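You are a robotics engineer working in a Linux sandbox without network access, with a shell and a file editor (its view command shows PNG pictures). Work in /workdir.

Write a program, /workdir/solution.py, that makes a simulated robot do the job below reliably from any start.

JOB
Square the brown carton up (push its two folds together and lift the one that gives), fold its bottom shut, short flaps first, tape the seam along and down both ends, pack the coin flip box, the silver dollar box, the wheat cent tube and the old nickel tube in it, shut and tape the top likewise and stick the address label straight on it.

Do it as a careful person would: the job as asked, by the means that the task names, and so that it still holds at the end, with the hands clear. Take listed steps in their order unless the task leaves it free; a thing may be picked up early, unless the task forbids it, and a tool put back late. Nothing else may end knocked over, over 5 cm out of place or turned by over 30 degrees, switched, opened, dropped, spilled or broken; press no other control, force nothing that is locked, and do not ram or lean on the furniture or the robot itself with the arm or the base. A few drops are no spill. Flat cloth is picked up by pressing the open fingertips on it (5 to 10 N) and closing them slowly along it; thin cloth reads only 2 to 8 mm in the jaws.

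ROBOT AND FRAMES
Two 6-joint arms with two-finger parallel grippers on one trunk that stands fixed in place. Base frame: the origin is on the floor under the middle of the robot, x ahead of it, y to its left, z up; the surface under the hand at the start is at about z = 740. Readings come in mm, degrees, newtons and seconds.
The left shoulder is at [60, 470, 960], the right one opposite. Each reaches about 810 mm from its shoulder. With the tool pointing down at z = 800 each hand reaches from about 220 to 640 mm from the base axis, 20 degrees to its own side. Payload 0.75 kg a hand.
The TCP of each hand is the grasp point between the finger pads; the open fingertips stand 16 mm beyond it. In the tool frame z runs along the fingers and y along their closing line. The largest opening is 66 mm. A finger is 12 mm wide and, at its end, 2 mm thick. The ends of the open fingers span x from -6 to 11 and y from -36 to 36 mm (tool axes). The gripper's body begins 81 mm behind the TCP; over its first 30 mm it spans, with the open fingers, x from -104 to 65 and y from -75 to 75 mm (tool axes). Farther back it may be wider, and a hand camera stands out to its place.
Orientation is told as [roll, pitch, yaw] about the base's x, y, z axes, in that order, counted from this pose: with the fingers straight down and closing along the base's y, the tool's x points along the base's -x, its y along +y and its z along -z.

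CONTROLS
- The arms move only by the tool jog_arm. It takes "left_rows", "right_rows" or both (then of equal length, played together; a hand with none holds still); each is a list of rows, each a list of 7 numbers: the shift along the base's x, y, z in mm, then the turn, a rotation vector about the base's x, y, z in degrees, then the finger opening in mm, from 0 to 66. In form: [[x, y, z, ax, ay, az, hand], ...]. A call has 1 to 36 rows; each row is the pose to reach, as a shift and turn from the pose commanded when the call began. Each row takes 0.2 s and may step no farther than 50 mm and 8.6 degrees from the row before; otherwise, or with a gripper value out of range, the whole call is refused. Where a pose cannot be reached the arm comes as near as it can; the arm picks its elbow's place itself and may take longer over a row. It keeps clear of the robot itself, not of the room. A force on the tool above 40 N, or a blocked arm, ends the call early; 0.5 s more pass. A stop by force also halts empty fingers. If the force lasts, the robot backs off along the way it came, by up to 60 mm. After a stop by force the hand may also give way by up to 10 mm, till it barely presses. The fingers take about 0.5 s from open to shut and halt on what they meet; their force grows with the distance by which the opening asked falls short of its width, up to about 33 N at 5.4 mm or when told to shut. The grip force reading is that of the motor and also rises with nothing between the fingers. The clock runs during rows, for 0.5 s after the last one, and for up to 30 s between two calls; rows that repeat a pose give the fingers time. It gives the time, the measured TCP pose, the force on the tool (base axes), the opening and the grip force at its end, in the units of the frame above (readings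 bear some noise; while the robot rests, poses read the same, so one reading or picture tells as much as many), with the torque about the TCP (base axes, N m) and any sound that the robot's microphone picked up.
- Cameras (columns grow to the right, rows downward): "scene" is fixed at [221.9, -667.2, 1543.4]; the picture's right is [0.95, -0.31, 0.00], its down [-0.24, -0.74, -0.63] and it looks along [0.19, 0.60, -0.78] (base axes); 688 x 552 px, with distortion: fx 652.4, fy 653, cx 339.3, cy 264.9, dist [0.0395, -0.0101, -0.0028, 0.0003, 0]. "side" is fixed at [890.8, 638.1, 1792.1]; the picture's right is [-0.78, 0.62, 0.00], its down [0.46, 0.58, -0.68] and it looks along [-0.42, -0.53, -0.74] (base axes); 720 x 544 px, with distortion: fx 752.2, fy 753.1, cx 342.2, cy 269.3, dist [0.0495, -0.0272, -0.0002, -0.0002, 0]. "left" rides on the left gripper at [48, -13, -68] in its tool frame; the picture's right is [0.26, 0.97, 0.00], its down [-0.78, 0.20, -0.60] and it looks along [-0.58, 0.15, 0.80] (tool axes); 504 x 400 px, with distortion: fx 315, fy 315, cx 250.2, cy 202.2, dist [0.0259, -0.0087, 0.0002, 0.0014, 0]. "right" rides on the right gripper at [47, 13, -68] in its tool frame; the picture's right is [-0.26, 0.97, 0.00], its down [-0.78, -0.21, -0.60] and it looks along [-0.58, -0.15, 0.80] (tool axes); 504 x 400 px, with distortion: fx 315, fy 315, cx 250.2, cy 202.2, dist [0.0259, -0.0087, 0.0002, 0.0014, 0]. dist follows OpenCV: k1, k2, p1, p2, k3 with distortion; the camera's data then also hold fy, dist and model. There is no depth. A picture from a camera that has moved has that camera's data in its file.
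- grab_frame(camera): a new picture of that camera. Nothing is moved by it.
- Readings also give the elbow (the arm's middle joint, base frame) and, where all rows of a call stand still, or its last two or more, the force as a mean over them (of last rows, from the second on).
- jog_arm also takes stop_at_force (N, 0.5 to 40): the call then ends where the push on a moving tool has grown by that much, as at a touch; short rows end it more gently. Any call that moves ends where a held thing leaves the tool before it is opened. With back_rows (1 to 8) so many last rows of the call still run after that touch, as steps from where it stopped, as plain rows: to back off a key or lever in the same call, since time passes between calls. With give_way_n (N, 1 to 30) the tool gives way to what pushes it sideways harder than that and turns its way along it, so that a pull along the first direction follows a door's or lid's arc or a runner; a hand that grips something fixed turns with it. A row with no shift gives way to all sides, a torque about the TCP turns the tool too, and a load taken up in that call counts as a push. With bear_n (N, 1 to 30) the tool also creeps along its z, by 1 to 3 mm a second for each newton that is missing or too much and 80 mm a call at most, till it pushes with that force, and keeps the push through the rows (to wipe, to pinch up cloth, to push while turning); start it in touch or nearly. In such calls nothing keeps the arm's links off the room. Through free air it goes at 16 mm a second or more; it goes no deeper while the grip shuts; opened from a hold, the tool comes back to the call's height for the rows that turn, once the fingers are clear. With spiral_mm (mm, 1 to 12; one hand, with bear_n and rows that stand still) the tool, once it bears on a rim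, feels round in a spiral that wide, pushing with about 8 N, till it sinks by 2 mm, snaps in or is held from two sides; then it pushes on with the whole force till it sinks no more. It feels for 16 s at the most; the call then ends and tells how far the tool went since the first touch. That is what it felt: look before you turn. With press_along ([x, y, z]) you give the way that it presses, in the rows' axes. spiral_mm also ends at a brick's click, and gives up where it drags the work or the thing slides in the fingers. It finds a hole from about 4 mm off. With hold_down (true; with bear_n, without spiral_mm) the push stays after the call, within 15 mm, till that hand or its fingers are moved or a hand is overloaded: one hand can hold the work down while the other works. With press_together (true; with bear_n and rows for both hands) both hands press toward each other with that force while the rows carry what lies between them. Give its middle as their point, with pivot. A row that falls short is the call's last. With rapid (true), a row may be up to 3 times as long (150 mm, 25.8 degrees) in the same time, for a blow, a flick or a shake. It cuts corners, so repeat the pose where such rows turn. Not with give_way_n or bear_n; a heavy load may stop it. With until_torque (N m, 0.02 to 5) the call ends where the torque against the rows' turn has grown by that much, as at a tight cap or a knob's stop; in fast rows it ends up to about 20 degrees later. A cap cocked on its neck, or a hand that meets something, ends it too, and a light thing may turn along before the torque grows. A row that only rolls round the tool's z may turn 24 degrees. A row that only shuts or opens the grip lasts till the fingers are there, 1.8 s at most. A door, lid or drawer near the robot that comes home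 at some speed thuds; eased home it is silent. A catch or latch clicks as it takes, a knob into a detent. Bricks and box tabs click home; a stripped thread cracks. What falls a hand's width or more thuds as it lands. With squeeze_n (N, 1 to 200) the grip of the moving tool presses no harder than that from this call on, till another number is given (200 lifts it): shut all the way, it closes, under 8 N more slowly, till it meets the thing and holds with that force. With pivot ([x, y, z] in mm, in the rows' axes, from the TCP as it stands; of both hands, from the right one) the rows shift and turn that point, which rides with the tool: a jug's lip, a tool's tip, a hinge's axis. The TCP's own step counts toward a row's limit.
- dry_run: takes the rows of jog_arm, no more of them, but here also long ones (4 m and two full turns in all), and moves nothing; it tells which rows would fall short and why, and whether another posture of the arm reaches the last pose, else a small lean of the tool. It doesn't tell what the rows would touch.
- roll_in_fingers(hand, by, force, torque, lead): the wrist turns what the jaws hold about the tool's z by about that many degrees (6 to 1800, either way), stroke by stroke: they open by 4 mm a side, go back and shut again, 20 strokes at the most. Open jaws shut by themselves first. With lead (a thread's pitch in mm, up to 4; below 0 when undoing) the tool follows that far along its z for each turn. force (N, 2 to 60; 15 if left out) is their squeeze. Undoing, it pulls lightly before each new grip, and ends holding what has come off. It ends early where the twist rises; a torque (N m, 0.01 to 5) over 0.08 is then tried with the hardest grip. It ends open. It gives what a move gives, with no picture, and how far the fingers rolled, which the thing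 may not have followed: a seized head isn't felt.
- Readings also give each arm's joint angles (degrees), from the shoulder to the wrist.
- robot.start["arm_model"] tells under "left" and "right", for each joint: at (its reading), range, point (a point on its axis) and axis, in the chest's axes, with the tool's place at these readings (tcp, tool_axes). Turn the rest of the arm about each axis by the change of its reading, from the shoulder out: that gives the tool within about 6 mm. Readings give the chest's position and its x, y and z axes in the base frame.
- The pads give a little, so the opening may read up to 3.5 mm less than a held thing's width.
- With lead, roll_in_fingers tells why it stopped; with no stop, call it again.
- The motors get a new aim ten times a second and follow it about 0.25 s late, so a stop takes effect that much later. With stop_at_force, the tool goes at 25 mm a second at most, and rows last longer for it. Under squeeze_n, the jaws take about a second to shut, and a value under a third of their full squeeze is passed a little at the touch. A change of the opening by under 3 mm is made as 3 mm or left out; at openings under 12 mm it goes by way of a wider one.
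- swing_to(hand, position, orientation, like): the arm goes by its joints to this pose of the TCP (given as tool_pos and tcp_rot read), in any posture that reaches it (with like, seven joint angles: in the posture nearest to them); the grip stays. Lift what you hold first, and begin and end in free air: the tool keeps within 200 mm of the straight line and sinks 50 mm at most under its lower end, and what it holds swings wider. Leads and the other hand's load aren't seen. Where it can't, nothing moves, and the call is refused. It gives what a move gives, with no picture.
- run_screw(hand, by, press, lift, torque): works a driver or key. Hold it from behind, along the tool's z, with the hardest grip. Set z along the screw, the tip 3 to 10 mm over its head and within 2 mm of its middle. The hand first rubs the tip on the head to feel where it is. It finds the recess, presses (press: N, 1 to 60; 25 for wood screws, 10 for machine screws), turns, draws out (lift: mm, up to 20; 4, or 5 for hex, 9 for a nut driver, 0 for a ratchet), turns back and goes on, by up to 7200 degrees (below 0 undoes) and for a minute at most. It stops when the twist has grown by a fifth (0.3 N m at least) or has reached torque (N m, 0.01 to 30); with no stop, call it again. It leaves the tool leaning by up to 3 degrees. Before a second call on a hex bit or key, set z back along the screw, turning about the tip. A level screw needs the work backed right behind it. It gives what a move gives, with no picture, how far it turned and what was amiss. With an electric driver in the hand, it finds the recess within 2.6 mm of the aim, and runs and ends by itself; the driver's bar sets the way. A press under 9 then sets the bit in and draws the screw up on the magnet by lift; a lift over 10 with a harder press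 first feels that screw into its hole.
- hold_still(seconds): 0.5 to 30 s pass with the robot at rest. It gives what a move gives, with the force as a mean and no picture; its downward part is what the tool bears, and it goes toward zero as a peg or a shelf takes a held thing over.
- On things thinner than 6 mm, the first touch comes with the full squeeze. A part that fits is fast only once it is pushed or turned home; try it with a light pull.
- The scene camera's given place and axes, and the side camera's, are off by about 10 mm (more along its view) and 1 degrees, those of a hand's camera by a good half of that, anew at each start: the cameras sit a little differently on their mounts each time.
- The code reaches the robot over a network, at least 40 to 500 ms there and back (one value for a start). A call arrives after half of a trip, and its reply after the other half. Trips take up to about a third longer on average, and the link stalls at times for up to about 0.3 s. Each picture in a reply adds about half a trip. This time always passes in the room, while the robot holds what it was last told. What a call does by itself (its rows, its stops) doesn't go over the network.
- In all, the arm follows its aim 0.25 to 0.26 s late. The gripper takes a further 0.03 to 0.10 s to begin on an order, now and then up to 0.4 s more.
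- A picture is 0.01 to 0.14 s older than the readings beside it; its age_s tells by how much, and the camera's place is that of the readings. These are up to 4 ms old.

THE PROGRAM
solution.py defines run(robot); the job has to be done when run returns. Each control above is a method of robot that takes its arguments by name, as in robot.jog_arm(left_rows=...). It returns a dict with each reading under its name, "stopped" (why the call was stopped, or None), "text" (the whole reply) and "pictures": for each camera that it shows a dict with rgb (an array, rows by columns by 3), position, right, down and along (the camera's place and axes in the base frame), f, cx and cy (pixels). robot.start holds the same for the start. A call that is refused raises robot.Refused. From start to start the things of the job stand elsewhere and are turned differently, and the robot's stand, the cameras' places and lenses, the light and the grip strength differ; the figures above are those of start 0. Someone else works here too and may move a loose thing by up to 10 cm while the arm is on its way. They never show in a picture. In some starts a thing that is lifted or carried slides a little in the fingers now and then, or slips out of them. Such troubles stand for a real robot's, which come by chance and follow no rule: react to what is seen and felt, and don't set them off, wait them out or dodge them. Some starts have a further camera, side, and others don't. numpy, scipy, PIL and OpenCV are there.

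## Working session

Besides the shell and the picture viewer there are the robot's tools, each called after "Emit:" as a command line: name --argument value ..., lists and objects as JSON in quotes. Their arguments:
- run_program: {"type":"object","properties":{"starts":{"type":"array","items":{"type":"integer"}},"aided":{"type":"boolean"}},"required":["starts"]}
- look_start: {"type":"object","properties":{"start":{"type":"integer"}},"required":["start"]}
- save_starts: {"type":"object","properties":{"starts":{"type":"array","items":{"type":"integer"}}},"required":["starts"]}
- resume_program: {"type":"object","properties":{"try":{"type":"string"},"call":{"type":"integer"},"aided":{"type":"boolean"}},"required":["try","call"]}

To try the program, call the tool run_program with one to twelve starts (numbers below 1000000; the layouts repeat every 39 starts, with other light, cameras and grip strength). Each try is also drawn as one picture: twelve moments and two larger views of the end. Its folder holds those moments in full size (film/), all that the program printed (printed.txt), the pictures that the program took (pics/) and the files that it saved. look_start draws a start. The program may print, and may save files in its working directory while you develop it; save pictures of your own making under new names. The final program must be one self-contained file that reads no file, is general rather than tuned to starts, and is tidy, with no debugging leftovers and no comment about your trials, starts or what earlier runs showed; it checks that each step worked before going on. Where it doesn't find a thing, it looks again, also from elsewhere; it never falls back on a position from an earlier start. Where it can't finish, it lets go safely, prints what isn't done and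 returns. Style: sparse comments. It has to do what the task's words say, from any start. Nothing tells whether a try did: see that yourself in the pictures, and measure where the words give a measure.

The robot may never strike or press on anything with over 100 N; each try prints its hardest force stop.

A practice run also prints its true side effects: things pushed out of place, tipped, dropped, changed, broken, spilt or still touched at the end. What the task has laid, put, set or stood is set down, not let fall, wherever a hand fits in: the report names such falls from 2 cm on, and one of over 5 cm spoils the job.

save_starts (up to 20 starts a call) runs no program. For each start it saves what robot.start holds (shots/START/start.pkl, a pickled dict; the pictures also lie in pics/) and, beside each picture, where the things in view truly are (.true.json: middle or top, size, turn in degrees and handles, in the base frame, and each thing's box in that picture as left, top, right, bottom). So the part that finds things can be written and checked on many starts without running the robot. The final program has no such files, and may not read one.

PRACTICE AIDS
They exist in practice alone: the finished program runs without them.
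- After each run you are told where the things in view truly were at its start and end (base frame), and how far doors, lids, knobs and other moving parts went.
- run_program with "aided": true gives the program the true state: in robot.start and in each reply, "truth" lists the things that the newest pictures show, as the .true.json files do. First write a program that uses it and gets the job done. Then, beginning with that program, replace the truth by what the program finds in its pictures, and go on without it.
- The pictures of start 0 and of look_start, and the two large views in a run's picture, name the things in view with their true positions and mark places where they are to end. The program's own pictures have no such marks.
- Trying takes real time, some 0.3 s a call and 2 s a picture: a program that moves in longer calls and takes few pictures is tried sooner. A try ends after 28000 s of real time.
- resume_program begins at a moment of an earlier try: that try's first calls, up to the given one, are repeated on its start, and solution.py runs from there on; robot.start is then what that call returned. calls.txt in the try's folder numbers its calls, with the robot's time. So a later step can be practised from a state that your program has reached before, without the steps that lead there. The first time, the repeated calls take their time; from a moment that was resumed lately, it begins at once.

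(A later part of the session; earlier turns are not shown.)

View /workdir/v/a.jpg

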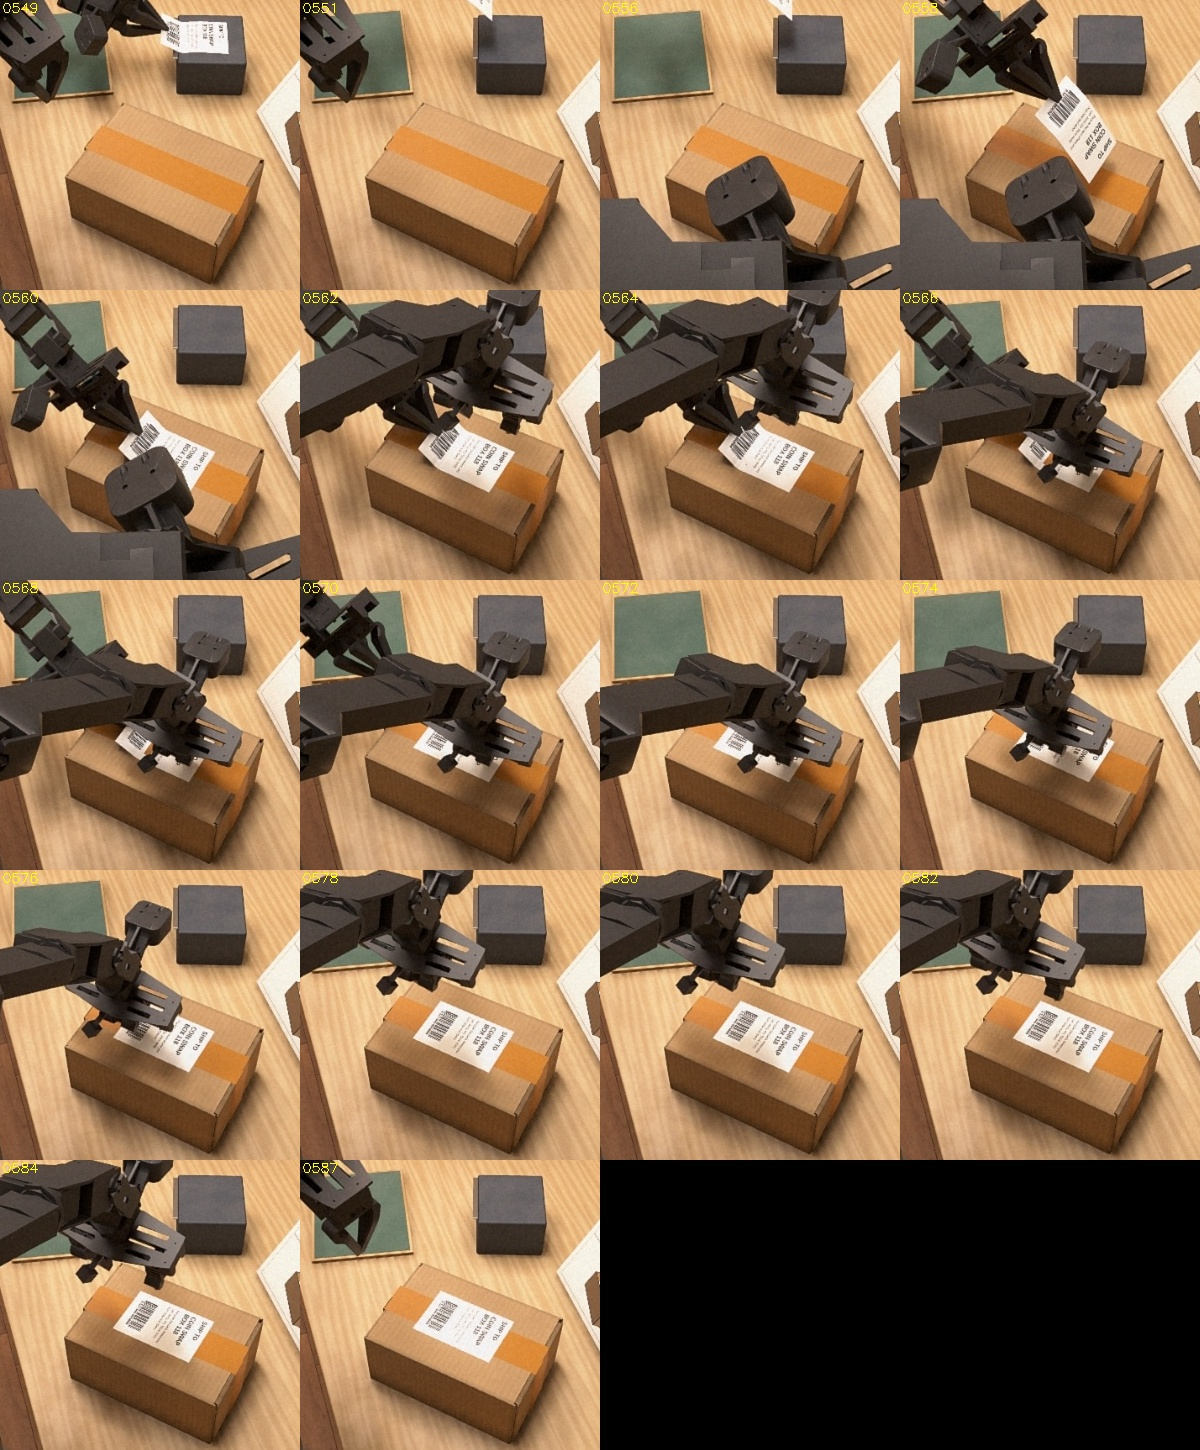

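```bash
cd /workdir; wc -l src/*.py; cat src/a_base.py
```

```text
  446 src/a_base.py
  198 src/b_see.py
  236 src/c_fit.py
  250 src/d_ways.py
  179 src/e_plan.py
  200 src/f_job.py
  410 src/g_job.py
 1919 total
"""Makes up the carton, packs it, tapes it shut and labels it. Units: mm, degrees, newtons."""
from collections import namedtuple

import cv2
import numpy as np
from scipy.spatial.transform import Rotation

TABLE = 740.0
DEG = np.pi / 180
X, Y, Z = np.eye(3)
NONE = np.zeros(3)


class Failed(Exception):
    """A step did not come off."""


class Slipped(Failed):
    """What a hand held has left it."""


# ---------------------------------------------------------------- geometry

def vec(*values):
    return np.array(values, float)


def norm(v):
    return np.linalg.norm(v, axis=-1)


def unit(v):
    return v / norm(v)[..., None]


def sin(a):
    return np.sin(a * DEG)


def cos(a):
    return np.cos(a * DEG)


def wrap(a, period=360):
    return (a + period / 2) % period - period / 2


def heading(azimuth):
    return vec(cos(azimuth), sin(azimuth), 0)


def azimuth_of(v):
    return np.arctan2(v[1], v[0]) / DEG


def level(p, z=0.0):
    return vec(p[0], p[1], z)


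def about(axis, angle):
    """Rotation about the x (0), y (1) or z (2) axis; the angle may be an array."""
    i, j = (axis + 1) % 3, (axis + 2) % 3
    R = np.zeros(np.shape(angle) + (3, 3))
    R[..., axis, axis] = 1
    R[..., i, i] = R[..., j, j] = cos(angle)
    R[..., j, i] = sin(angle)
    R[..., i, j] = -sin(angle)
    return R


def turned(v):
    return Rotation.from_rotvec(v, degrees=True).as_matrix()


def turn_of(R):
    return Rotation.from_matrix(R).as_rotvec(degrees=True)


def pointing(z, y):
    """Tool axes with the fingers along z, closing along y."""
    z = unit(z)
    y = unit(y - z * (z @ y))
    return np.stack([np.cross(y, z), y, z], 1)


def leaning(azimuth, tilt, spin=0):
    """Tool axes with the fingers tilted from straight down toward an azimuth."""
    return about(2, azimuth) @ about(1, 180 - tilt) @ about(2, spin)


Block = namedtuple('Block', 'centre axes half')


def block(foot, azimuth, size):
    """An upright cuboid, given by the middle of its underside."""
    return Block(foot + size[2] / 2 * Z, about(2, azimuth), vec(*size) / 2)


# ---------------------------------------------------------------- arms

DOWN = leaning(0, 0)
OPEN = 66.0
TIP = vec(-5, 0, 16)
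RANGES = np.array([(-175, 175), (-104, 70), (2, 178), (-175, 175), (-105, 126), (-175, 175)], float)
UPPER_ARM, FOREARM, HAND = vec(60, 0, 300), 300.0, 200.0
SAG = vec(.13, .13, .1, .65, .42, 1.8)  # degrees for each N m of the arm's own weight
GIVE = vec(.76, .21, .21, .9, .43, 2)  # degrees for each N m that the tool is to exert
STICTION = vec(.07, .14, .1, .12, .14, .18)
PARKED = {'left': vec(-8, -9, 89, -3, 85, 70), 'right': vec(-17, -27, 116, 13, 70, -110)}
FINGER_BALLS = 10
NOTHING = np.zeros((0, 4))

# A pose of the tool with its opening and the force (or force and torque) that it is to exert.
Way = namedtuple('Way', 'p R width push', defaults=(None, NONE))


def touch(point, R, width=0, push=NONE, tip=TIP):
    return Way(point - R @ tip, R, width, push)


def shifted(way, by, **changes):
    return way._replace(p=way.p + by, **changes)


def wrench(push):
    return np.r_[push, np.zeros(6 - len(push))]


def slack(q):
    """Degrees left to the nearest joint limit or singular posture."""
    if q is None:
        return -99.0
    return min((q - RANGES[:, 0]).min(), (RANGES[:, 1] - q).min(), q[2] - 20, abs(q[4]) - 6)


class Arm:
    def __init__(self, name, side, reply):
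        self.name, self.side = name, side
        self.shoulder = vec(60, 470 * side, 960)
        self.mirror = vec(-side, 1, 1, -side, 1, -side)
        self.offset = np.zeros(6)  # true less read joint angles
        self.held = NOTHING  # balls round what is carried, in tool axes
        self.width = OPEN
        self.idle = True  # free to make room for the other arm
        self.take(reply)
        self.rest_here()

    def take(self, reply):
        self.opening = reply[self.name + '_width']
        self.read_pose = (vec(*reply[self.name + '_tool_pos']),
                          Rotation.from_euler('xyz', reply[self.name + '_tcp_rot'], degrees=True).as_matrix() @ DOWN)
        q = np.delete(reply[self.name + '_joint angles'], 2) * self.mirror
        finer = self.solve(*self.read_pose, q[4])
        self.read = finer if finer is not None and abs(finer - q).max() < 0.4 else q

    def rest_here(self):
        self.goal, self.sent = self.q, self.read
        self.sense, self.trim, self.push = np.zeros((3, 6))

    @property
    def q(self):
        return self.read + self.offset

    @property
    def pose(self):
        return self.links(self.q)[:2]

    @property
    def way(self):
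        return Way(*self.links(self.goal)[:2], self.width, self.push)

    @property
    def tip(self):
        p, R = self.pose
        return p + R @ TIP

    def links(self, q):
        """Tool point, tool axes, elbow, wrist and joint axes for one or many postures."""
        R, axes = np.eye(3), []
        for joint, axis in enumerate((2, 1, 1, 2, 1, 2)):
            R = R @ about(axis, q[..., joint])
            axes.append(R[..., axis])
            if joint == 1:
                elbow = self.shoulder + R @ UPPER_ARM
        wrist = elbow + FOREARM * axes[3]
        return wrist + HAND * axes[5], R, elbow, wrist, np.array(axes)

    def solve(self, p, R, bend=1):
        """Joint angles for a tool pose, with the wrist bent to the side that the sign of bend tells."""
        w = p - HAND * R[:, 2] - self.shoulder
        upper, crank = norm(UPPER_ARM), np.arctan2(UPPER_ARM[0], UPPER_ARM[2]) / DEG
        c = (w @ w - upper ** 2 - FOREARM ** 2) / (2 * upper * FOREARM)
        if abs(c) > 1:
            return None
        elbow = np.arccos(c) / DEG
        rise = (np.arctan2(norm(w[:2]), w[2]) - np.arctan2(FOREARM * sin(elbow), upper + FOREARM * c)) / DEG
        M = (about(2, azimuth_of(w)) @ about(1, rise + elbow)).T @ R
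        s = 1 if bend >= 0 else -1
        return vec(azimuth_of(w), rise - crank, elbow + crank, azimuth_of(s * M[:, 2]),
                   s * np.arccos(np.clip(M[2, 2], -1, 1)) / DEG, azimuth_of(s * vec(-M[2, 0], M[2, 1])))

    def weight(self, q):
        """Torques of the arm's own weight on its joints."""
        _, R, elbow, wrist, axes = self.links(q)
        pivots = np.array([self.shoulder] * 2 + [elbow] + [wrist] * 3)
        masses = ((1, .8, self.shoulder + .68 * (elbow - self.shoulder)), (2, .8, elbow + .35 * (wrist - elbow)),
                  (3, .12, elbow + .85 * (wrist - elbow)), (4, .3, wrist + 40 * R[:, 2]),
                  (5, .75, wrist + R @ vec(-12, 0, 100)))
        return sum((np.arange(6) <= joint) * (np.cross(at - pivots, -9.81e-3 * kg * Z) * axes).sum(1)
                   for joint, kg, at in masses)

    def aim(self, q, sense, push):
        """What to command so that the soft, sticky joints come to q while the tool exerts a push."""
        p, _, elbow, wrist, axes = self.links(q)
        exerted = (np.cross(axes, p - np.array([self.shoulder] * 2 + [elbow] + [wrist] * 3)) @ push[:3]
                   + axes @ push[3:]) / 1000
        weight = self.weight(q)
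        friction = STICTION + .07 * abs(weight) * vec(0, 1, 1, 0, 0, 0)
        return q + self.trim - self.offset - SAG * weight + GIVE * exerted + sense * friction

    def balls(self, q, width, loaded=True):
        """Centres and radii of balls that cover the fingers, the hand, its load and the arm."""
        fingers = [(x, s * (width / 2 + y), z, r) for s in (-1, 1) for x, y, z, r in
                   ((1, 1, 10, 7), (2, 3, -5, 11), (1, 6, -25, 18), (-14, 10, -52, 18), (16, 10, -52, 18))]
        body = [(0, s * (width / 2 + 14), -74, 22) for s in (-1, 1)]
        body += [(x, y, -97, 21) for x in (-10, 10) for y in (-60, -30, 0, 30, 60)]
        body += [(-13, 0, -125, 32), (-86, -6, -125, 30), (-86, 6, -125, 30), (-55, 0, -132, 22),
                 (53, -13 * self.side, -92, 16), (0, 0, -160, 36), (0, 0, -200, 38)]
        local = np.vstack([fingers, body, self.held[:None if loaded else 0]])
        p, R, elbow, wrist, _ = self.links(q)
        along = vec(0, .2, .4, .6, .8)[:, None]
        centres = [p[..., None, :] + local[:, :3] @ np.swapaxes(R, -1, -2),
                   elbow[..., None, :] + along * (wrist - elbow)[..., None, :],
                   self.shoulder + (along + .1) * (elbow - self.shoulder)[..., None, :]]
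        return np.concatenate(centres, -2), np.r_[local[:, 3], 52, 46, 40, 36, 38, [44] * 5]


class Rig:
    """Both arms, and the blocks that they have to keep clear of."""

    CROSSING = vec(-15, -25, 115, -30, 15, 110)  # where the right wrist can be bent over to its other side

    def __init__(self, robot):
        self.robot = robot
        self.left, self.right = Arm('left', 1, robot.start), Arm('right', -1, robot.start)
        self.arms = (self.left, self.right)
        self.heard = ''
        self.chance = np.random.default_rng(0)
        self.things = {'table': [block(vec(600, 0, TABLE - 200), 0, (1200, 2400, 200))],
                       'room': [block(vec(-50, 0, 635), 0, (450, 1300, 200)),
                                block(vec(400, -1000, 600), 0, (1600, 360, 1200))]}

    def call(self, control, **arguments):
        try:
            reply = getattr(self.robot, control)(**arguments)
        except self.robot.Refused as refusal:
            raise Failed(f'{control} was refused: {refusal}')
        if 'left_tool_pos' in reply:
            for arm in self.arms:
                arm.take(reply)
        self.heard += reply.get('heard') or ''
        return reply

    def other(self, arm):
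        return self.right if arm is self.left else self.left

    def gaps(self, points, ignore=()):
        """Signed distance from each point to the nearest thing."""
        centre, axes, half = map(np.array, zip(*[b for name, blocks in self.things.items() if name not in ignore
                                                 for b in blocks]))
        local = (points @ np.hstack(axes)).reshape(points.shape[:-1] + (-1, 3)) - (centre[:, None] @ axes)[:, 0]
        d = abs(local) - half
        return (norm(np.maximum(d, 0)) + np.minimum(d.max(-1), 0)).min(-1)

    def room(self, arm, postures, width, ignore=(), fingers=True, alone=False):
        """Least distance from the arm to anything else, for each posture."""
        centres, radii = arm.balls(postures, width)
        free = (self.gaps(centres, ignore) - radii)[:, 0 if fingers else FINGER_BALLS:-5].min(1)
        return free if alone else np.minimum(free, self.apart(arm, postures) - 20)

    def apart(self, arm, postures):
        """Least distance to the other arm, for each posture."""
        other = self.other(arm)
        (centres, radii), (theirs, sizes) = arm.balls(postures, arm.width), other.balls(other.goal, other.width)
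        return (norm(centres[..., None, :] - theirs) - sizes - radii[:, None]).min((1, 2))

    def ease(self, arm, ways, bend=1, ignore=('carton',), fingers=False, held=NOTHING):
        """How comfortably a run of poses can be taken: 1 with room to spare, under 0 not at all."""
        postures = [arm.solve(w.p, w.R, bend) for w in ways]
        least = min(slack(q) for q in postures)
        if least < 0:
            return max(least / 20, -1)
        postures = np.array(postures)
        if abs(np.diff(postures, axis=0)).max(initial=0) > 130:
            return -1.0
        kept, arm.held = arm.held, held
        room = self.room(arm, postures, max(w.width or 0 for w in ways), ignore, fingers, alone=True).min()
        arm.held = kept
        return min(1, least / 10, (postures[:, 2].min() - 22) / 25, room / 20)

    def route(self, arm, target):
        """Postures to pass through on a free way to the target."""
        ends = np.array([arm.goal, target])
        at_ends = self.room(arm, ends, arm.width) - 2

        def spare(stops):
            legs = zip([arm.goal] + stops, stops + [target])
            q = np.vstack([np.linspace(a, b, int(abs(a - b)[:3].max() / 2 + abs(a - b)[3:].max() / 6) + 2)
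                           for a, b in legs])
            gone = np.r_[0, np.cumsum(norm(np.diff(arm.links(q)[0], axis=0)))]
            wanted = np.minimum(25, np.minimum(at_ends[0] + gone / 4, at_ends[1] + (gone[-1] - gone) / 4))
            return (self.room(arm, q, arm.width) - wanted).min()

        def raised(q, by):
            p, R = arm.links(q)[:2]
            return arm.solve(p + by * Z, R, q[4])

        tries = [[]] + [[raised(ends.mean(0), by)] for by in (60, 130)]
        tries += [[raised(arm.goal, a), raised(target, b)] for a in (50, 120) for b in (50, 120)]
        best, most = [], -np.inf
        for n in range(700):
            if n < len(tries):
                stops = tries[n]
            else:
                base = best if len(best) == 2 and n % 2 else np.linspace(*ends, 4)[1:3] - vec(0, 20, 0, 0, 0, 0)
                spread = vec(12, 12, 15, 30, 20, 40) * self.chance.uniform(0.2, 1.3)
                stops = [q + spread * self.chance.normal(size=6) for q in base]
            if all(slack(q) > 0 and q[4] * target[4] > 0 for q in stops):
                margin = spare(stops)
                if margin > most:
                    best, most = stops, margin
                if margin >= 0:
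                    break
        if most < -15:
            raise Failed(f'no free way for the {arm.name} arm')
        return best + [target]

    def travel(self, arm, way, bend=1, rest=0):
        """Goes to a pose through free air."""
        target = way if isinstance(way, np.ndarray) else arm.solve(way.p, way.R, bend)
        if slack(target) < 0:
            raise Failed(f'the {arm.name} arm cannot reach that far')
        if self.other(arm).idle and self.apart(arm, target[None]) < 100:
            self.park(self.other(arm))
        if target[4] * arm.goal[4] < 0:
            side = vec(1, 1, 1, 1, np.sign(target[4]), 1)
            self.travel(arm, self.CROSSING * side * vec(1, 1, 1, 1, -1, 1))
            self.swing(arm, self.CROSSING * side)
        arm.trim = np.zeros(6)
        self.play({arm: self.joint_steps(arm, self.route(arm, target))}, rest)
        if norm(arm.pose[0] - arm.way.p) > 12:
            self.swing(arm, arm.goal)

    def park(self, *arms):
        for arm in arms or self.arms:
            if abs(arm.goal - PARKED[arm.name]).max() > 1:
                self.travel(arm, PARKED[arm.name], rest=2)
            arm.idle = True

    def joint_steps(self, arm, stops):
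        steps = []
        for a, b in zip([arm.goal] + stops, stops):
            p, R = arm.links(np.linspace(a, b, 21))[:2]
            turn = norm(turn_of(R[1:] @ np.swapaxes(R[:-1], 1, 2))).max()
            n = int(max(abs(a - b).max() / 8, 20 * turn / 7, 20 * norm(np.diff(p, axis=0)).max() / 35)) + 1
            steps += [(q, arm.width, np.zeros(6)) for q in np.linspace(a, b, n + 1)[1:]]
        return steps

    def move(self, arm, *ways, **options):
        self.move_both({arm: ways}, **options)

    def move_both(self, runs, step=25, turn=6, rest=1, **options):
        """Goes in straight lines from pose to pose, the arms in step with each other."""
        steps = {arm: [] for arm in runs}
        at = {arm: arm.way for arm in runs}
        for ways in zip(*runs.values()):
            to = {arm: Way(w.p, w.R, at[arm].width if w.width is None else w.width, wrench(w.push))
                  for arm, w in zip(runs, ways)}
            n = int(max(max(norm(b.p - a.p) / step, norm(turn_of(b.R @ a.R.T)) / turn, norm((b.push - a.push)[:3]) / 3)
                        for a, b in zip(at.values(), to.values())) + 0.999) or 1
            for arm in runs:
                a, b = at[arm], to[arm]
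                for k in np.arange(1, n + 1) / n:
                    q = arm.solve(a.p + k * (b.p - a.p), turned(k * turn_of(b.R @ a.R.T)) @ a.R, arm.goal[4])
                    if slack(q) < -3 or abs(q - (steps[arm][-1][0] if steps[arm] else arm.goal)).max() > 90:
                        raise Failed(f'the {arm.name} arm cannot follow that line')
                    steps[arm].append((q, b.width, a.push + k * (b.push - a.push)))
            at = to
        self.play(steps, rest, **options)

    def grip(self, arm, width, **options):
        self.move(arm, arm.way._replace(width=width), rest=2, **options)
        return arm.opening

    def play(self, steps, rest=0, **options):
        """Sends rows of (posture, opening, push), split so that none is too long."""
        count = max(map(len, steps.values())) + rest
        last = {arm: (arm.goal, arm.sense, arm.sent) for arm in steps}
        rows = []
        for i in range(count):
            row, parts = {}, 1
            for arm, run in steps.items():
                q, width, push = run[min(i, len(run) - 1)]
                sense = np.clip(last[arm][1] + (q - last[arm][0]) / 0.15, -1, 1)
                row[arm] = (q, sense, arm.aim(q, sense, push), width, push)
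                p, R = arm.links(np.array([last[arm][2], row[arm][2]]))[:2]
                parts = max(parts, int(max(norm(p[1] - p[0]) / 45, norm(turn_of(R[1] @ R[0].T)) / 8)) + 1)
            for k in np.arange(1, parts + 1) / parts:
                rows.append({arm: (*r[:2], last[arm][2] + k * (r[2] - last[arm][2]), *r[3:]) for arm, r in row.items()})
            last = row
        for first in range(0, len(rows), 36):
            batch = rows[first:first + 36]
            arguments = {}
            for arm in steps:
                p, R = arm.links(np.array([arm.sent] + [row[arm][2] for row in batch]))[:2]
                widths = [row[arm][3] for row in batch]
                arguments[arm.name + '_rows'] = np.c_[p[1:] - p[0], turn_of(R[1:] @ R[0].T), widths].tolist()
            stopped = self.call('jog_arm', **arguments, **options)['stopped']
            for arm in steps:
                arm.goal, arm.sense, arm.sent, arm.width, arm.push = batch[-1][arm]
                arm.idle = False
            if stopped:
                for arm in steps:
                    arm.rest_here()
                    arm.width = arm.opening if arm.opening > arm.width + 5 and not len(arm.held) else arm.width
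                raise (Slipped if 'left the tool' in stopped else Failed)(stopped)

    def swing(self, arm, q):
        """A short move by the joints, after which the commanded pose is known exactly."""
        sense, push = np.sign(q - arm.goal), np.zeros(6)
        sent = arm.aim(q, sense, push)
        p, R = arm.links(sent)[:2]
        self.call('swing_to', hand=arm.name, position=p.tolist(), like=np.insert(sent * arm.mirror, 2, 0).tolist(),
                  orientation=Rotation.from_matrix(R @ DOWN).as_euler('xyz', degrees=True).tolist())
        arm.goal, arm.sense, arm.sent, arm.push = q, sense, sent, push

    def settle(self, arm):
        """Takes out what is left between the wanted and the measured pose."""
        for _ in range(3):
            p, R = arm.pose
            if norm(p - arm.way.p) < 2.5 and norm(turn_of(R @ arm.way.R.T)) < 1.5:
                return
            short = arm.goal - arm.q
            arm.trim = np.clip(arm.trim + 0.7 * short, -2, 2)
            arm.sense = np.clip(arm.sense + short / 0.3, -1, 1)
            self.play({arm: [(arm.goal, arm.width, arm.push)]}, rest=1)
```

```bash
cd /workdir; cat src/g_job.py
```

```text
# ---------------------------------------------------------------- the job

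class Job(Finder):
    def approach(self, arm, way, bend=1):
        """Goes through free air to a pose, and has its opening on arrival."""
        self.travel(arm, way, bend)
        self.move(arm, way._replace(push=NONE))

    def lift(self, *arms, by=80):
        self.move_both({arm: [shifted(arm.way, by * Z, push=NONE)] for arm in arms})

    def back_off(self, *arms):
        """Takes the hands off whatever they touch, and brings the commands back in step with the arms."""
        for arm in arms or self.arms:
            if arm.idle:
                continue
            if not len(arm.held):
                self.grip(arm, max(arm.width, min(OPEN, arm.opening + 14)), squeeze_n=200)
            for away in (60 * Z - 30 * arm.way.R[:, 2], 50 * Z, -40 * arm.way.R[:, 2]):
                way = shifted(arm.way, away, push=NONE)
                if slack(arm.solve(way.p, way.R, arm.goal[4])) > 0:
                    self.move(arm, way)
                    break
            self.swing(arm, arm.goal)

    def attempt(self, step, *arguments, tries=3, arms=(), then=None):
        """Tries a step until it comes off; after a failure the arms back off, and then something else may be done."""
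        for left in reversed(range(tries)):
            try:
                return step(*arguments)
            except Failed as trouble:
                say('  TROUBLE', step.__name__, trouble)
                if not left:
                    raise
                self.back_off(*arms)
                if then:
                    then()

    def pinch(self, arm, ways, least=1.2, most=6):
        self.approach(arm, ways[0])
        if ways[1:-1]:
            self.move(arm, *ways[1:-1])
        self.settle(arm)
        self.move(arm, ways[-1], step=15)
        if not least < self.grip(arm, 0) < most:
            self.move(arm, *ways[::-1])
            raise Failed('the flap is not between the fingers')

    # ------------------------------------------------------------ squaring

    def slide_sheet(self):
        """Draws the flat carton under the right fingertips to where both hands reach its folds."""
        for _ in range(4):
            pose = self.places['carton']
            shift = level(self.squaring_place(pose, self.place)[0] - pose)
            if not shift.any():
                return
            point = level(pose, TABLE + 12) + 50 * heading(pose[2])
            facing = azimuth_of(point - self.right.shoulder)
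            ways = [touch(point + by, leaning(facing, 10), OPEN, push) for by, push in (
                (90 * Z, NONE), (8 * Z, NONE), (NONE, -8 * Z), (shift + 4 * unit(shift), 3 * unit(shift) - 8 * Z),
                (shift, NONE), (shift + 90 * Z, NONE))]
            self.approach(self.right, ways[0])
            if self.still_there('carton', self.right):
                self.move(self.right, *ways[1:], step=12)
                self.locate('carton')

    def open_sheet(self):
        """Pushes the two folds together until the right one rises, and lifts that one on."""
        left, right = self.arms
        self.slide_sheet()
        pose = self.places['carton']
        lean, a = self.squaring(pose)[0], heading(pose[2])
        axes = {left: leaning(*lean), right: leaning(pose[2] + 180, 20)}

        def beside(up, press=0):
            return {arm: [touch(level(self.places['carton'], TABLE + up) + out * a, axes[arm], 0, -press * Z)]
                    for arm, out in ((left, -195), (right, 199))}

        for arm, ways in beside(90).items():
            self.approach(arm, ways[0])
        if not self.still_there('carton', left, right):
            raise Failed('the flat carton has been moved')
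        pose = self.places['carton']
        self.move_both(beside(20))
        self.move_both(beside(4), step=8)
        self.move_both(beside(3, 6), rest=2)
        fold = level(pose, right.tip[2] + 4) + 185 * a
        self.move(right, *[touch(fold + out * a + up * Z, axes[right], 0, -push * a)
                           for out, up, push in ((12, 2, 0), (4, 0, 0), (-12, 0, 2))], step=5)
        crease = right.tip - 150 * a - 5 * Z
        runs = opening_ways(left.way.p + left.way.R @ TIP, crease, pose[2], lean)
        self.move_both({arm: run[:6] for arm, run in zip(self.arms, runs)}, step=10)
        say('  opened', right.tip - crease, left.tip - (left.way.p + left.way.R @ TIP))
        runs = opening_ways(left.tip, crease, pose[2], lean)
        self.move_both({arm: run[6:14] for arm, run in zip(self.arms, runs)}, step=12, rest=5)
        self.move_both({arm: run[14:] for arm, run in zip(self.arms, runs)}, step=12)
        self.sleeve = self.see_sleeve(np.r_[(crease - 110 * a)[:2], pose[2]])
        say('  sleeve', self.sleeve)
        if abs(self.sleeve[3] - 90) > 15:
            raise Failed('the carton does not stay square')

    def stand_up(self):
        right, box = self.right, upright_flaps(self.place, UPSIDE_DOWN)
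        self.park(self.left)
        reach, carry = standing_ways(self.sleeve, box, self.standing_up(self.sleeve, self.place)[0])
        self.pinch(right, reach)
        self.move(right, *carry[:-1], step=15, turn=4)
        self.move(right, carry[-1], step=8)
        self.grip(right, 40)
        self.lift(right)
        self.see_box(box)

    # ------------------------------------------------------------ closing

    def shift_box(self):
        """Carries the open carton by its near flap back to the work place."""
        box, goal = self.box, upright_flaps(self.place, self.box.height)
        start, end = (Way(b.near.hinge + 55 * b.near.out(box.near.angle), pointing(-b.near.out(box.near.angle), b.across), 40)
                      for b in (box, goal))
        self.pinch(self.right, [shifted(start, 70 * Z), start])
        self.move(self.right, shifted(start, 10 * Z, width=0, push=0.9 * Z), shifted(end, 10 * Z, width=0, push=0.9 * Z),
                  end._replace(width=0), step=10, turn=4)
        self.grip(self.right, 40)
        self.lift(self.right)
        self.see_box(Box(np.r_[self.place, box.pose[3:]], box.height))

    def bent(self, flap, angle):
        """The carton as it should be with one flap at a new angle."""
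        pose = self.box.pose.copy()
        pose[4 + ('left', 'right', 'near', 'far').index(flap)] = angle
        return Box(pose, self.box.height)

    def fold_short_flap(self, name):
        pinch, bend = short_fold_ways(self.box, getattr(self.box, name))
        self.pinch(self.right, pinch)
        self.move(self.right, *bend, step=12)
        self.see_box(self.bent(name, 70))

    def crease_short_flap(self, name):
        straddle, squeeze, release = crease_ways(self.box, getattr(self.box, name))
        self.approach(self.right, straddle[0])
        self.move(self.right, *straddle[1:], step=15)
        self.move(self.right, *squeeze, rest=20, squeeze_n=12)
        self.move(self.right, *release, step=15, squeeze_n=200)
        self.see_box(self.bent(name, 90))

    def out_of_place(self):
        off = self.box.pose[:3] - self.place
        planned = min(self.closing_eases(upright_flaps(self.place, self.box.height)))
        return norm(off * (1, 1, 2)) > 10 and min(self.closing_eases(self.box)) < min(0.3, planned - 0.1)

    def shut_short_flaps(self):
        creased = {'right': 0, 'left': 0}
        for _ in range(12):
            angles = {name: getattr(self.box, name).angle for name in creased}
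            standing_up = [name for name in creased if angles[name] < 42]
            springy = [name for name in creased if creased[name] < 1 + 2 * (angles[name] < 72)]
            if self.out_of_place():
                self.shift_box()
            elif standing_up:
                self.fold_short_flap(standing_up[0])
            elif springy:
                creased[springy[0]] += 1
                self.crease_short_flap(springy[0])
            else:
                return
        raise Failed('the short flaps do not stay down')

    def shut_long_flaps(self):
        """Ends with the left hand holding both long flaps down."""
        left, right, box = self.left, self.right, self.box
        pinch, bend, meet, release, press = near_flap_ways(box)
        self.park(right)
        self.pinch(left, pinch)
        self.move(left, *bend, rest=2)
        self.approach(right, meet[0])
        self.move(right, *meet[1:], rest=2)
        self.move(left, *release)
        self.move(right, *press, rest=2)
        pinch, bend = far_flap_ways(box)
        self.pinch(left, pinch)
        self.move(left, *bend, rest=2)
        self.lift(right, by=100)
        self.grip(right, OPEN)
        self.see_box(shut(box), [right])
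        if min(self.box.pose[6:]) < 72:
            raise Failed('a long flap stands open')

    def hold_seam(self):
        hold = far_flap_ways(self.box)[1][-1]
        self.approach(self.left, shifted(hold, 70 * Z))
        self.move(self.left, shifted(hold, 10 * Z, push=NONE), hold, step=15, rest=2)

    def look_again(self):
        for arm in self.arms:
            self.grip(arm, OPEN)
        self.see_box(self.box)

    # ------------------------------------------------------------ taping

    def take_gun(self):
        right = self.right

        def grasp():
            turn = about(2, self.places['gun'][2])
            return Way(level(self.places['gun'], 769) + turn @ GUN_GRIP.p, turn @ GUN_GRIP.R, 50)

        self.approach(right, shifted(grasp(), 130 * Z))
        if not self.still_there('gun', right):
            raise Failed('the tape gun has been moved')
        way = grasp()
        self.move(right, shifted(way, 50 * Z), way, rest=2)
        self.settle(right)
        if abs(self.grip(right, 0) - 22) > 4:
            self.move(right, way, shifted(way, 130 * Z))
            self.still_there('gun', right)
            raise Failed('the tape gun is not between the fingers')
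        self.gun_way = way._replace(width=0, push=GUN_WEIGHT)
        right.held = gun_balls(GUN_GRIP)
        del self.things['gun']
        self.move(right, shifted(self.gun_way, 3 * Z), shifted(self.gun_way, 30 * Z), step=8, rest=0)
        self.move(right, shifted(self.gun_way, 160 * Z))

    def put_gun_back(self):
        right, way = self.right, self.gun_way
        self.travel(right, shifted(way, 160 * Z))
        self.move(right, shifted(way, 30 * Z), rest=0)
        self.move(right, shifted(way, 2 * Z, push=NONE), step=8, rest=2)
        self.grip(right, 50)
        right.held = NOTHING
        self.put('gun', self.places['gun'])
        self.lift(right, by=130)

    def run_tape(self, grip, first_strip):
        left, right, box = self.left, self.right, self.box
        start, first, second, cut, away = tape_ways(box, grip)
        self.move(right, *start, rest=2)
        self.heard = ''
        self.move(right, *first, step=6, turn=3, rest=2)
        say('  heard', self.heard.count('rip'), self.heard.count('snap'))
        if first_strip and self.heard.count('rip') < 3:
            raise Failed('the tape does not take')
        self.move(left, *side_hold_ways(box, left.way), step=12, rest=2)
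        self.move(right, *second, step=6, turn=3, rest=2)
        say('  heard', self.heard.count('rip'), self.heard.count('snap'))
        self.move(right, *cut, step=6, turn=3, rest=2)
        say('  heard', self.heard.count('rip'), self.heard.count('snap'))
        self.move(right, *away, step=18)

    def present_gun(self):
        """Fetches the gun to the right end of the seam, and tells how it sits in the hand."""
        if len(self.right.held):
            self.put_gun_back()
        self.take_gun()
        self.approach(self.right, tape_ways(self.box, GUN_GRIP)[0][0], -1)
        return self.see_gun()

    def tape(self, first_strip):
        left, right = self.arms
        grip = self.attempt(self.present_gun, tries=5, arms=[right])
        try:
            self.run_tape(grip, first_strip)
        except Failed as trouble:
            say('  TROUBLE', trouble)
            self.back_off(right)
        self.move(left, left.way._replace(push=NONE), shifted(left.way, 60 * Z + 20 * self.box.along, width=OPEN, push=NONE))
        self.put_gun_back()

    def tape_shares(self):
        """Looks at the shut carton, and tells how much of the right end, the seam and the left end is taped."""
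        box = self.see_box(shut(self.box), shut=True)
        shares = []
        for points, normal, arm in (([box.at(-112, 0, -d) for d in (14, 20, 26, 32)], -box.along, self.right),
                                    ([box.at(a, 0, 2) for a in range(-100, 101, 10)], Z, self.right),
                                    ([box.at(112, 0, -d) for d in (14, 20, 26, 32)], box.along, self.left)):
            contrast = tape_contrast(self.views, box, np.array(points), normal)
            say('  tape', (100 * contrast).round())
            shares.append(np.mean(~(contrast < 0.15)))
        return shares

    def close(self):
        """Shuts the long flaps and tapes them, over again where the tape has gaps."""
        first_strip = True
        for _ in range(4):
            self.attempt(self.shut_long_flaps if first_strip else self.hold_seam, then=self.look_again)
            self.tape(first_strip)
            shares = self.tape_shares()
            if min(shares) > 0.95:
                return
            first_strip = shares[1] < 0.3
            if first_strip:
                self.see_box(self.box)
        raise Failed('the tape does not cover the seam')

    def flip(self):
        goal = upright_flaps(self.place, UPSIDE_DOWN)
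        runs = {arm: here[:5] + there[5:] for arm, here, there in zip(self.arms, flip_ways(self.box), flip_ways(goal))}
        for arm, run in runs.items():
            self.approach(arm, run[0])
        self.move_both({arm: run[1:2] for arm, run in runs.items()})
        self.move_both({arm: run[2:] for arm, run in runs.items()}, step=9)
        for arm in self.arms:
            self.grip(arm, OPEN)
        self.see_box(upright_flaps(self.place, UPRIGHT))

    # ------------------------------------------------------------ packing

    def take_good(self, arm, name):
        """Picks a good up, and tells how the hand is tilted."""
        choice = self.grasp(arm, name, self.places[name])[0]
        self.approach(arm, shifted(good_grasp(self.places[name], *choice), 100 * Z))
        if not self.still_there(name, arm):
            raise Failed(f'the {name} has been moved')
        pose = self.places[name]
        period = 90 if abs(pose[4] - pose[5]) < 3 else 180
        way = good_grasp(pose, choice[0] + wrap(pose[2] - choice[0], period), choice[1])
        self.move(arm, shifted(way, 40 * Z), way, step=15, rest=2)
        self.settle(arm)
        if abs(self.grip(arm, 0) - pose[5] + 1) > 3.5:
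            self.move(arm, way, shifted(way, 100 * Z))
            self.still_there(name, arm)
            raise Failed(f'the {name} is not between the fingers')
        middle = level(pose, pose[3] + pose[6] / 2)
        arm.held = np.array([np.r_[(middle + s * heading(pose[2]) - way.p) @ way.R, pose[5] * 0.6]
                             for s in (pose[4] - pose[5]) * vec(-.5, 0, .5)])
        del self.things[name]
        self.move(arm, shifted(way, 90 * Z, width=0, push=Z))
        return choice[1]

    def hand_over(self, name):
        left = self.left
        tilt = self.take_good(left, name)
        pose = self.handover_place(name, tilt)[0]
        way = good_grasp(pose, *self.grasp(left, name, pose, [tilt])[0])
        self.travel(left, shifted(way, 90 * Z))
        self.move(left, shifted(way, 12 * Z, width=0, push=Z), way._replace(width=0), step=15, rest=2)
        self.grip(left, way.width)
        left.held = NOTHING
        self.put(name, pose)
        self.lift(left, by=100)
        self.park(left)

    def pack_good(self, name, along, base):
        right = self.right
        if self.grasp(right, name, self.places[name])[1] < min(0.5, self.grasp(self.left, name, self.places[name])[1]):
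            self.park(right)
            self.hand_over(name)
        self.take_good(right, name)
        size = self.places[name][4:]
        way = packing_way(self.box, size, along, base)
        above = shifted(way, (TABLE + 225 - way.p[2]) * Z)
        self.travel(right, above)
        self.move(right, above, shifted(way, 30 * Z))
        self.move(right, way, step=10, rest=2)
        self.grip(right, min(OPEN, size[1] + 9))
        right.held = NOTHING
        self.move(right, above._replace(width=None, push=NONE))

    def pack(self):
        self.park(self.left)
        for name, along, base in zip(GOODS, (-48, 48, 0, 0), (0, 0, 0, 40)):
            self.attempt(self.pack_good, name, along, base, tries=6)
        self.grip(self.right, OPEN)
        self.see_box(self.box)

    # ------------------------------------------------------------ labelling

    def take_label(self):
        left = self.left

        def at(inward, up, width):
            pose = self.places['feeder']
            return label_way(level(pose, TABLE + 75 + up) + (inward - 57) * heading(pose[2]), pose[2], 30, width)

        for _ in range(3):
            self.approach(left, at(-55, 70, 36))
            if self.still_there('feeder', left):
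                break
        self.move(left, at(-44, 8, 36), at(3, 6, 36), step=12, rest=2)
        self.move(left, at(3, 10, 20), at(3, 14, 0), rest=3)
        self.move(left, at(3, 33, 0), at(3, 78, 0), at(-34, 138, 0), step=6, rest=3)
        self.pictures(left)

    def stick_label(self):
        left, right, box = self.left, self.right, self.box
        ways = labelling_ways(box, self.labelling(box)[0])
        self.park(right)
        self.travel(left, ways[0], rest=3)
        self.move(left, *ways[1:5], step=5, rest=2)
        dab = dab_ways(box, -38, -22)
        self.approach(right, shifted(dab[0], 80 * Z))
        self.move(right, *dab, step=12, rest=2)
        self.move(left, ways[5], rest=2)
        self.move(left, *ways[6:], step=6)
        self.park(left)
        for along in (0, 40):
            self.move(right, shifted(right.way, 15 * Z, push=NONE), *dab_ways(box, along, -22), step=12, rest=2)
        self.lift(right)
        for arm in self.arms:
            self.grip(arm, OPEN)
        self.see_box(box)

    def plan(self):
        self.place = self.work_place()[0]

    def steps(self):
        return [self.survey, self.plan, self.open_sheet, self.stand_up, self.shut_short_flaps, self.close,
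                self.flip, self.pack, self.shut_short_flaps, self.close,
                self.take_label, self.stick_label, self.park]
```

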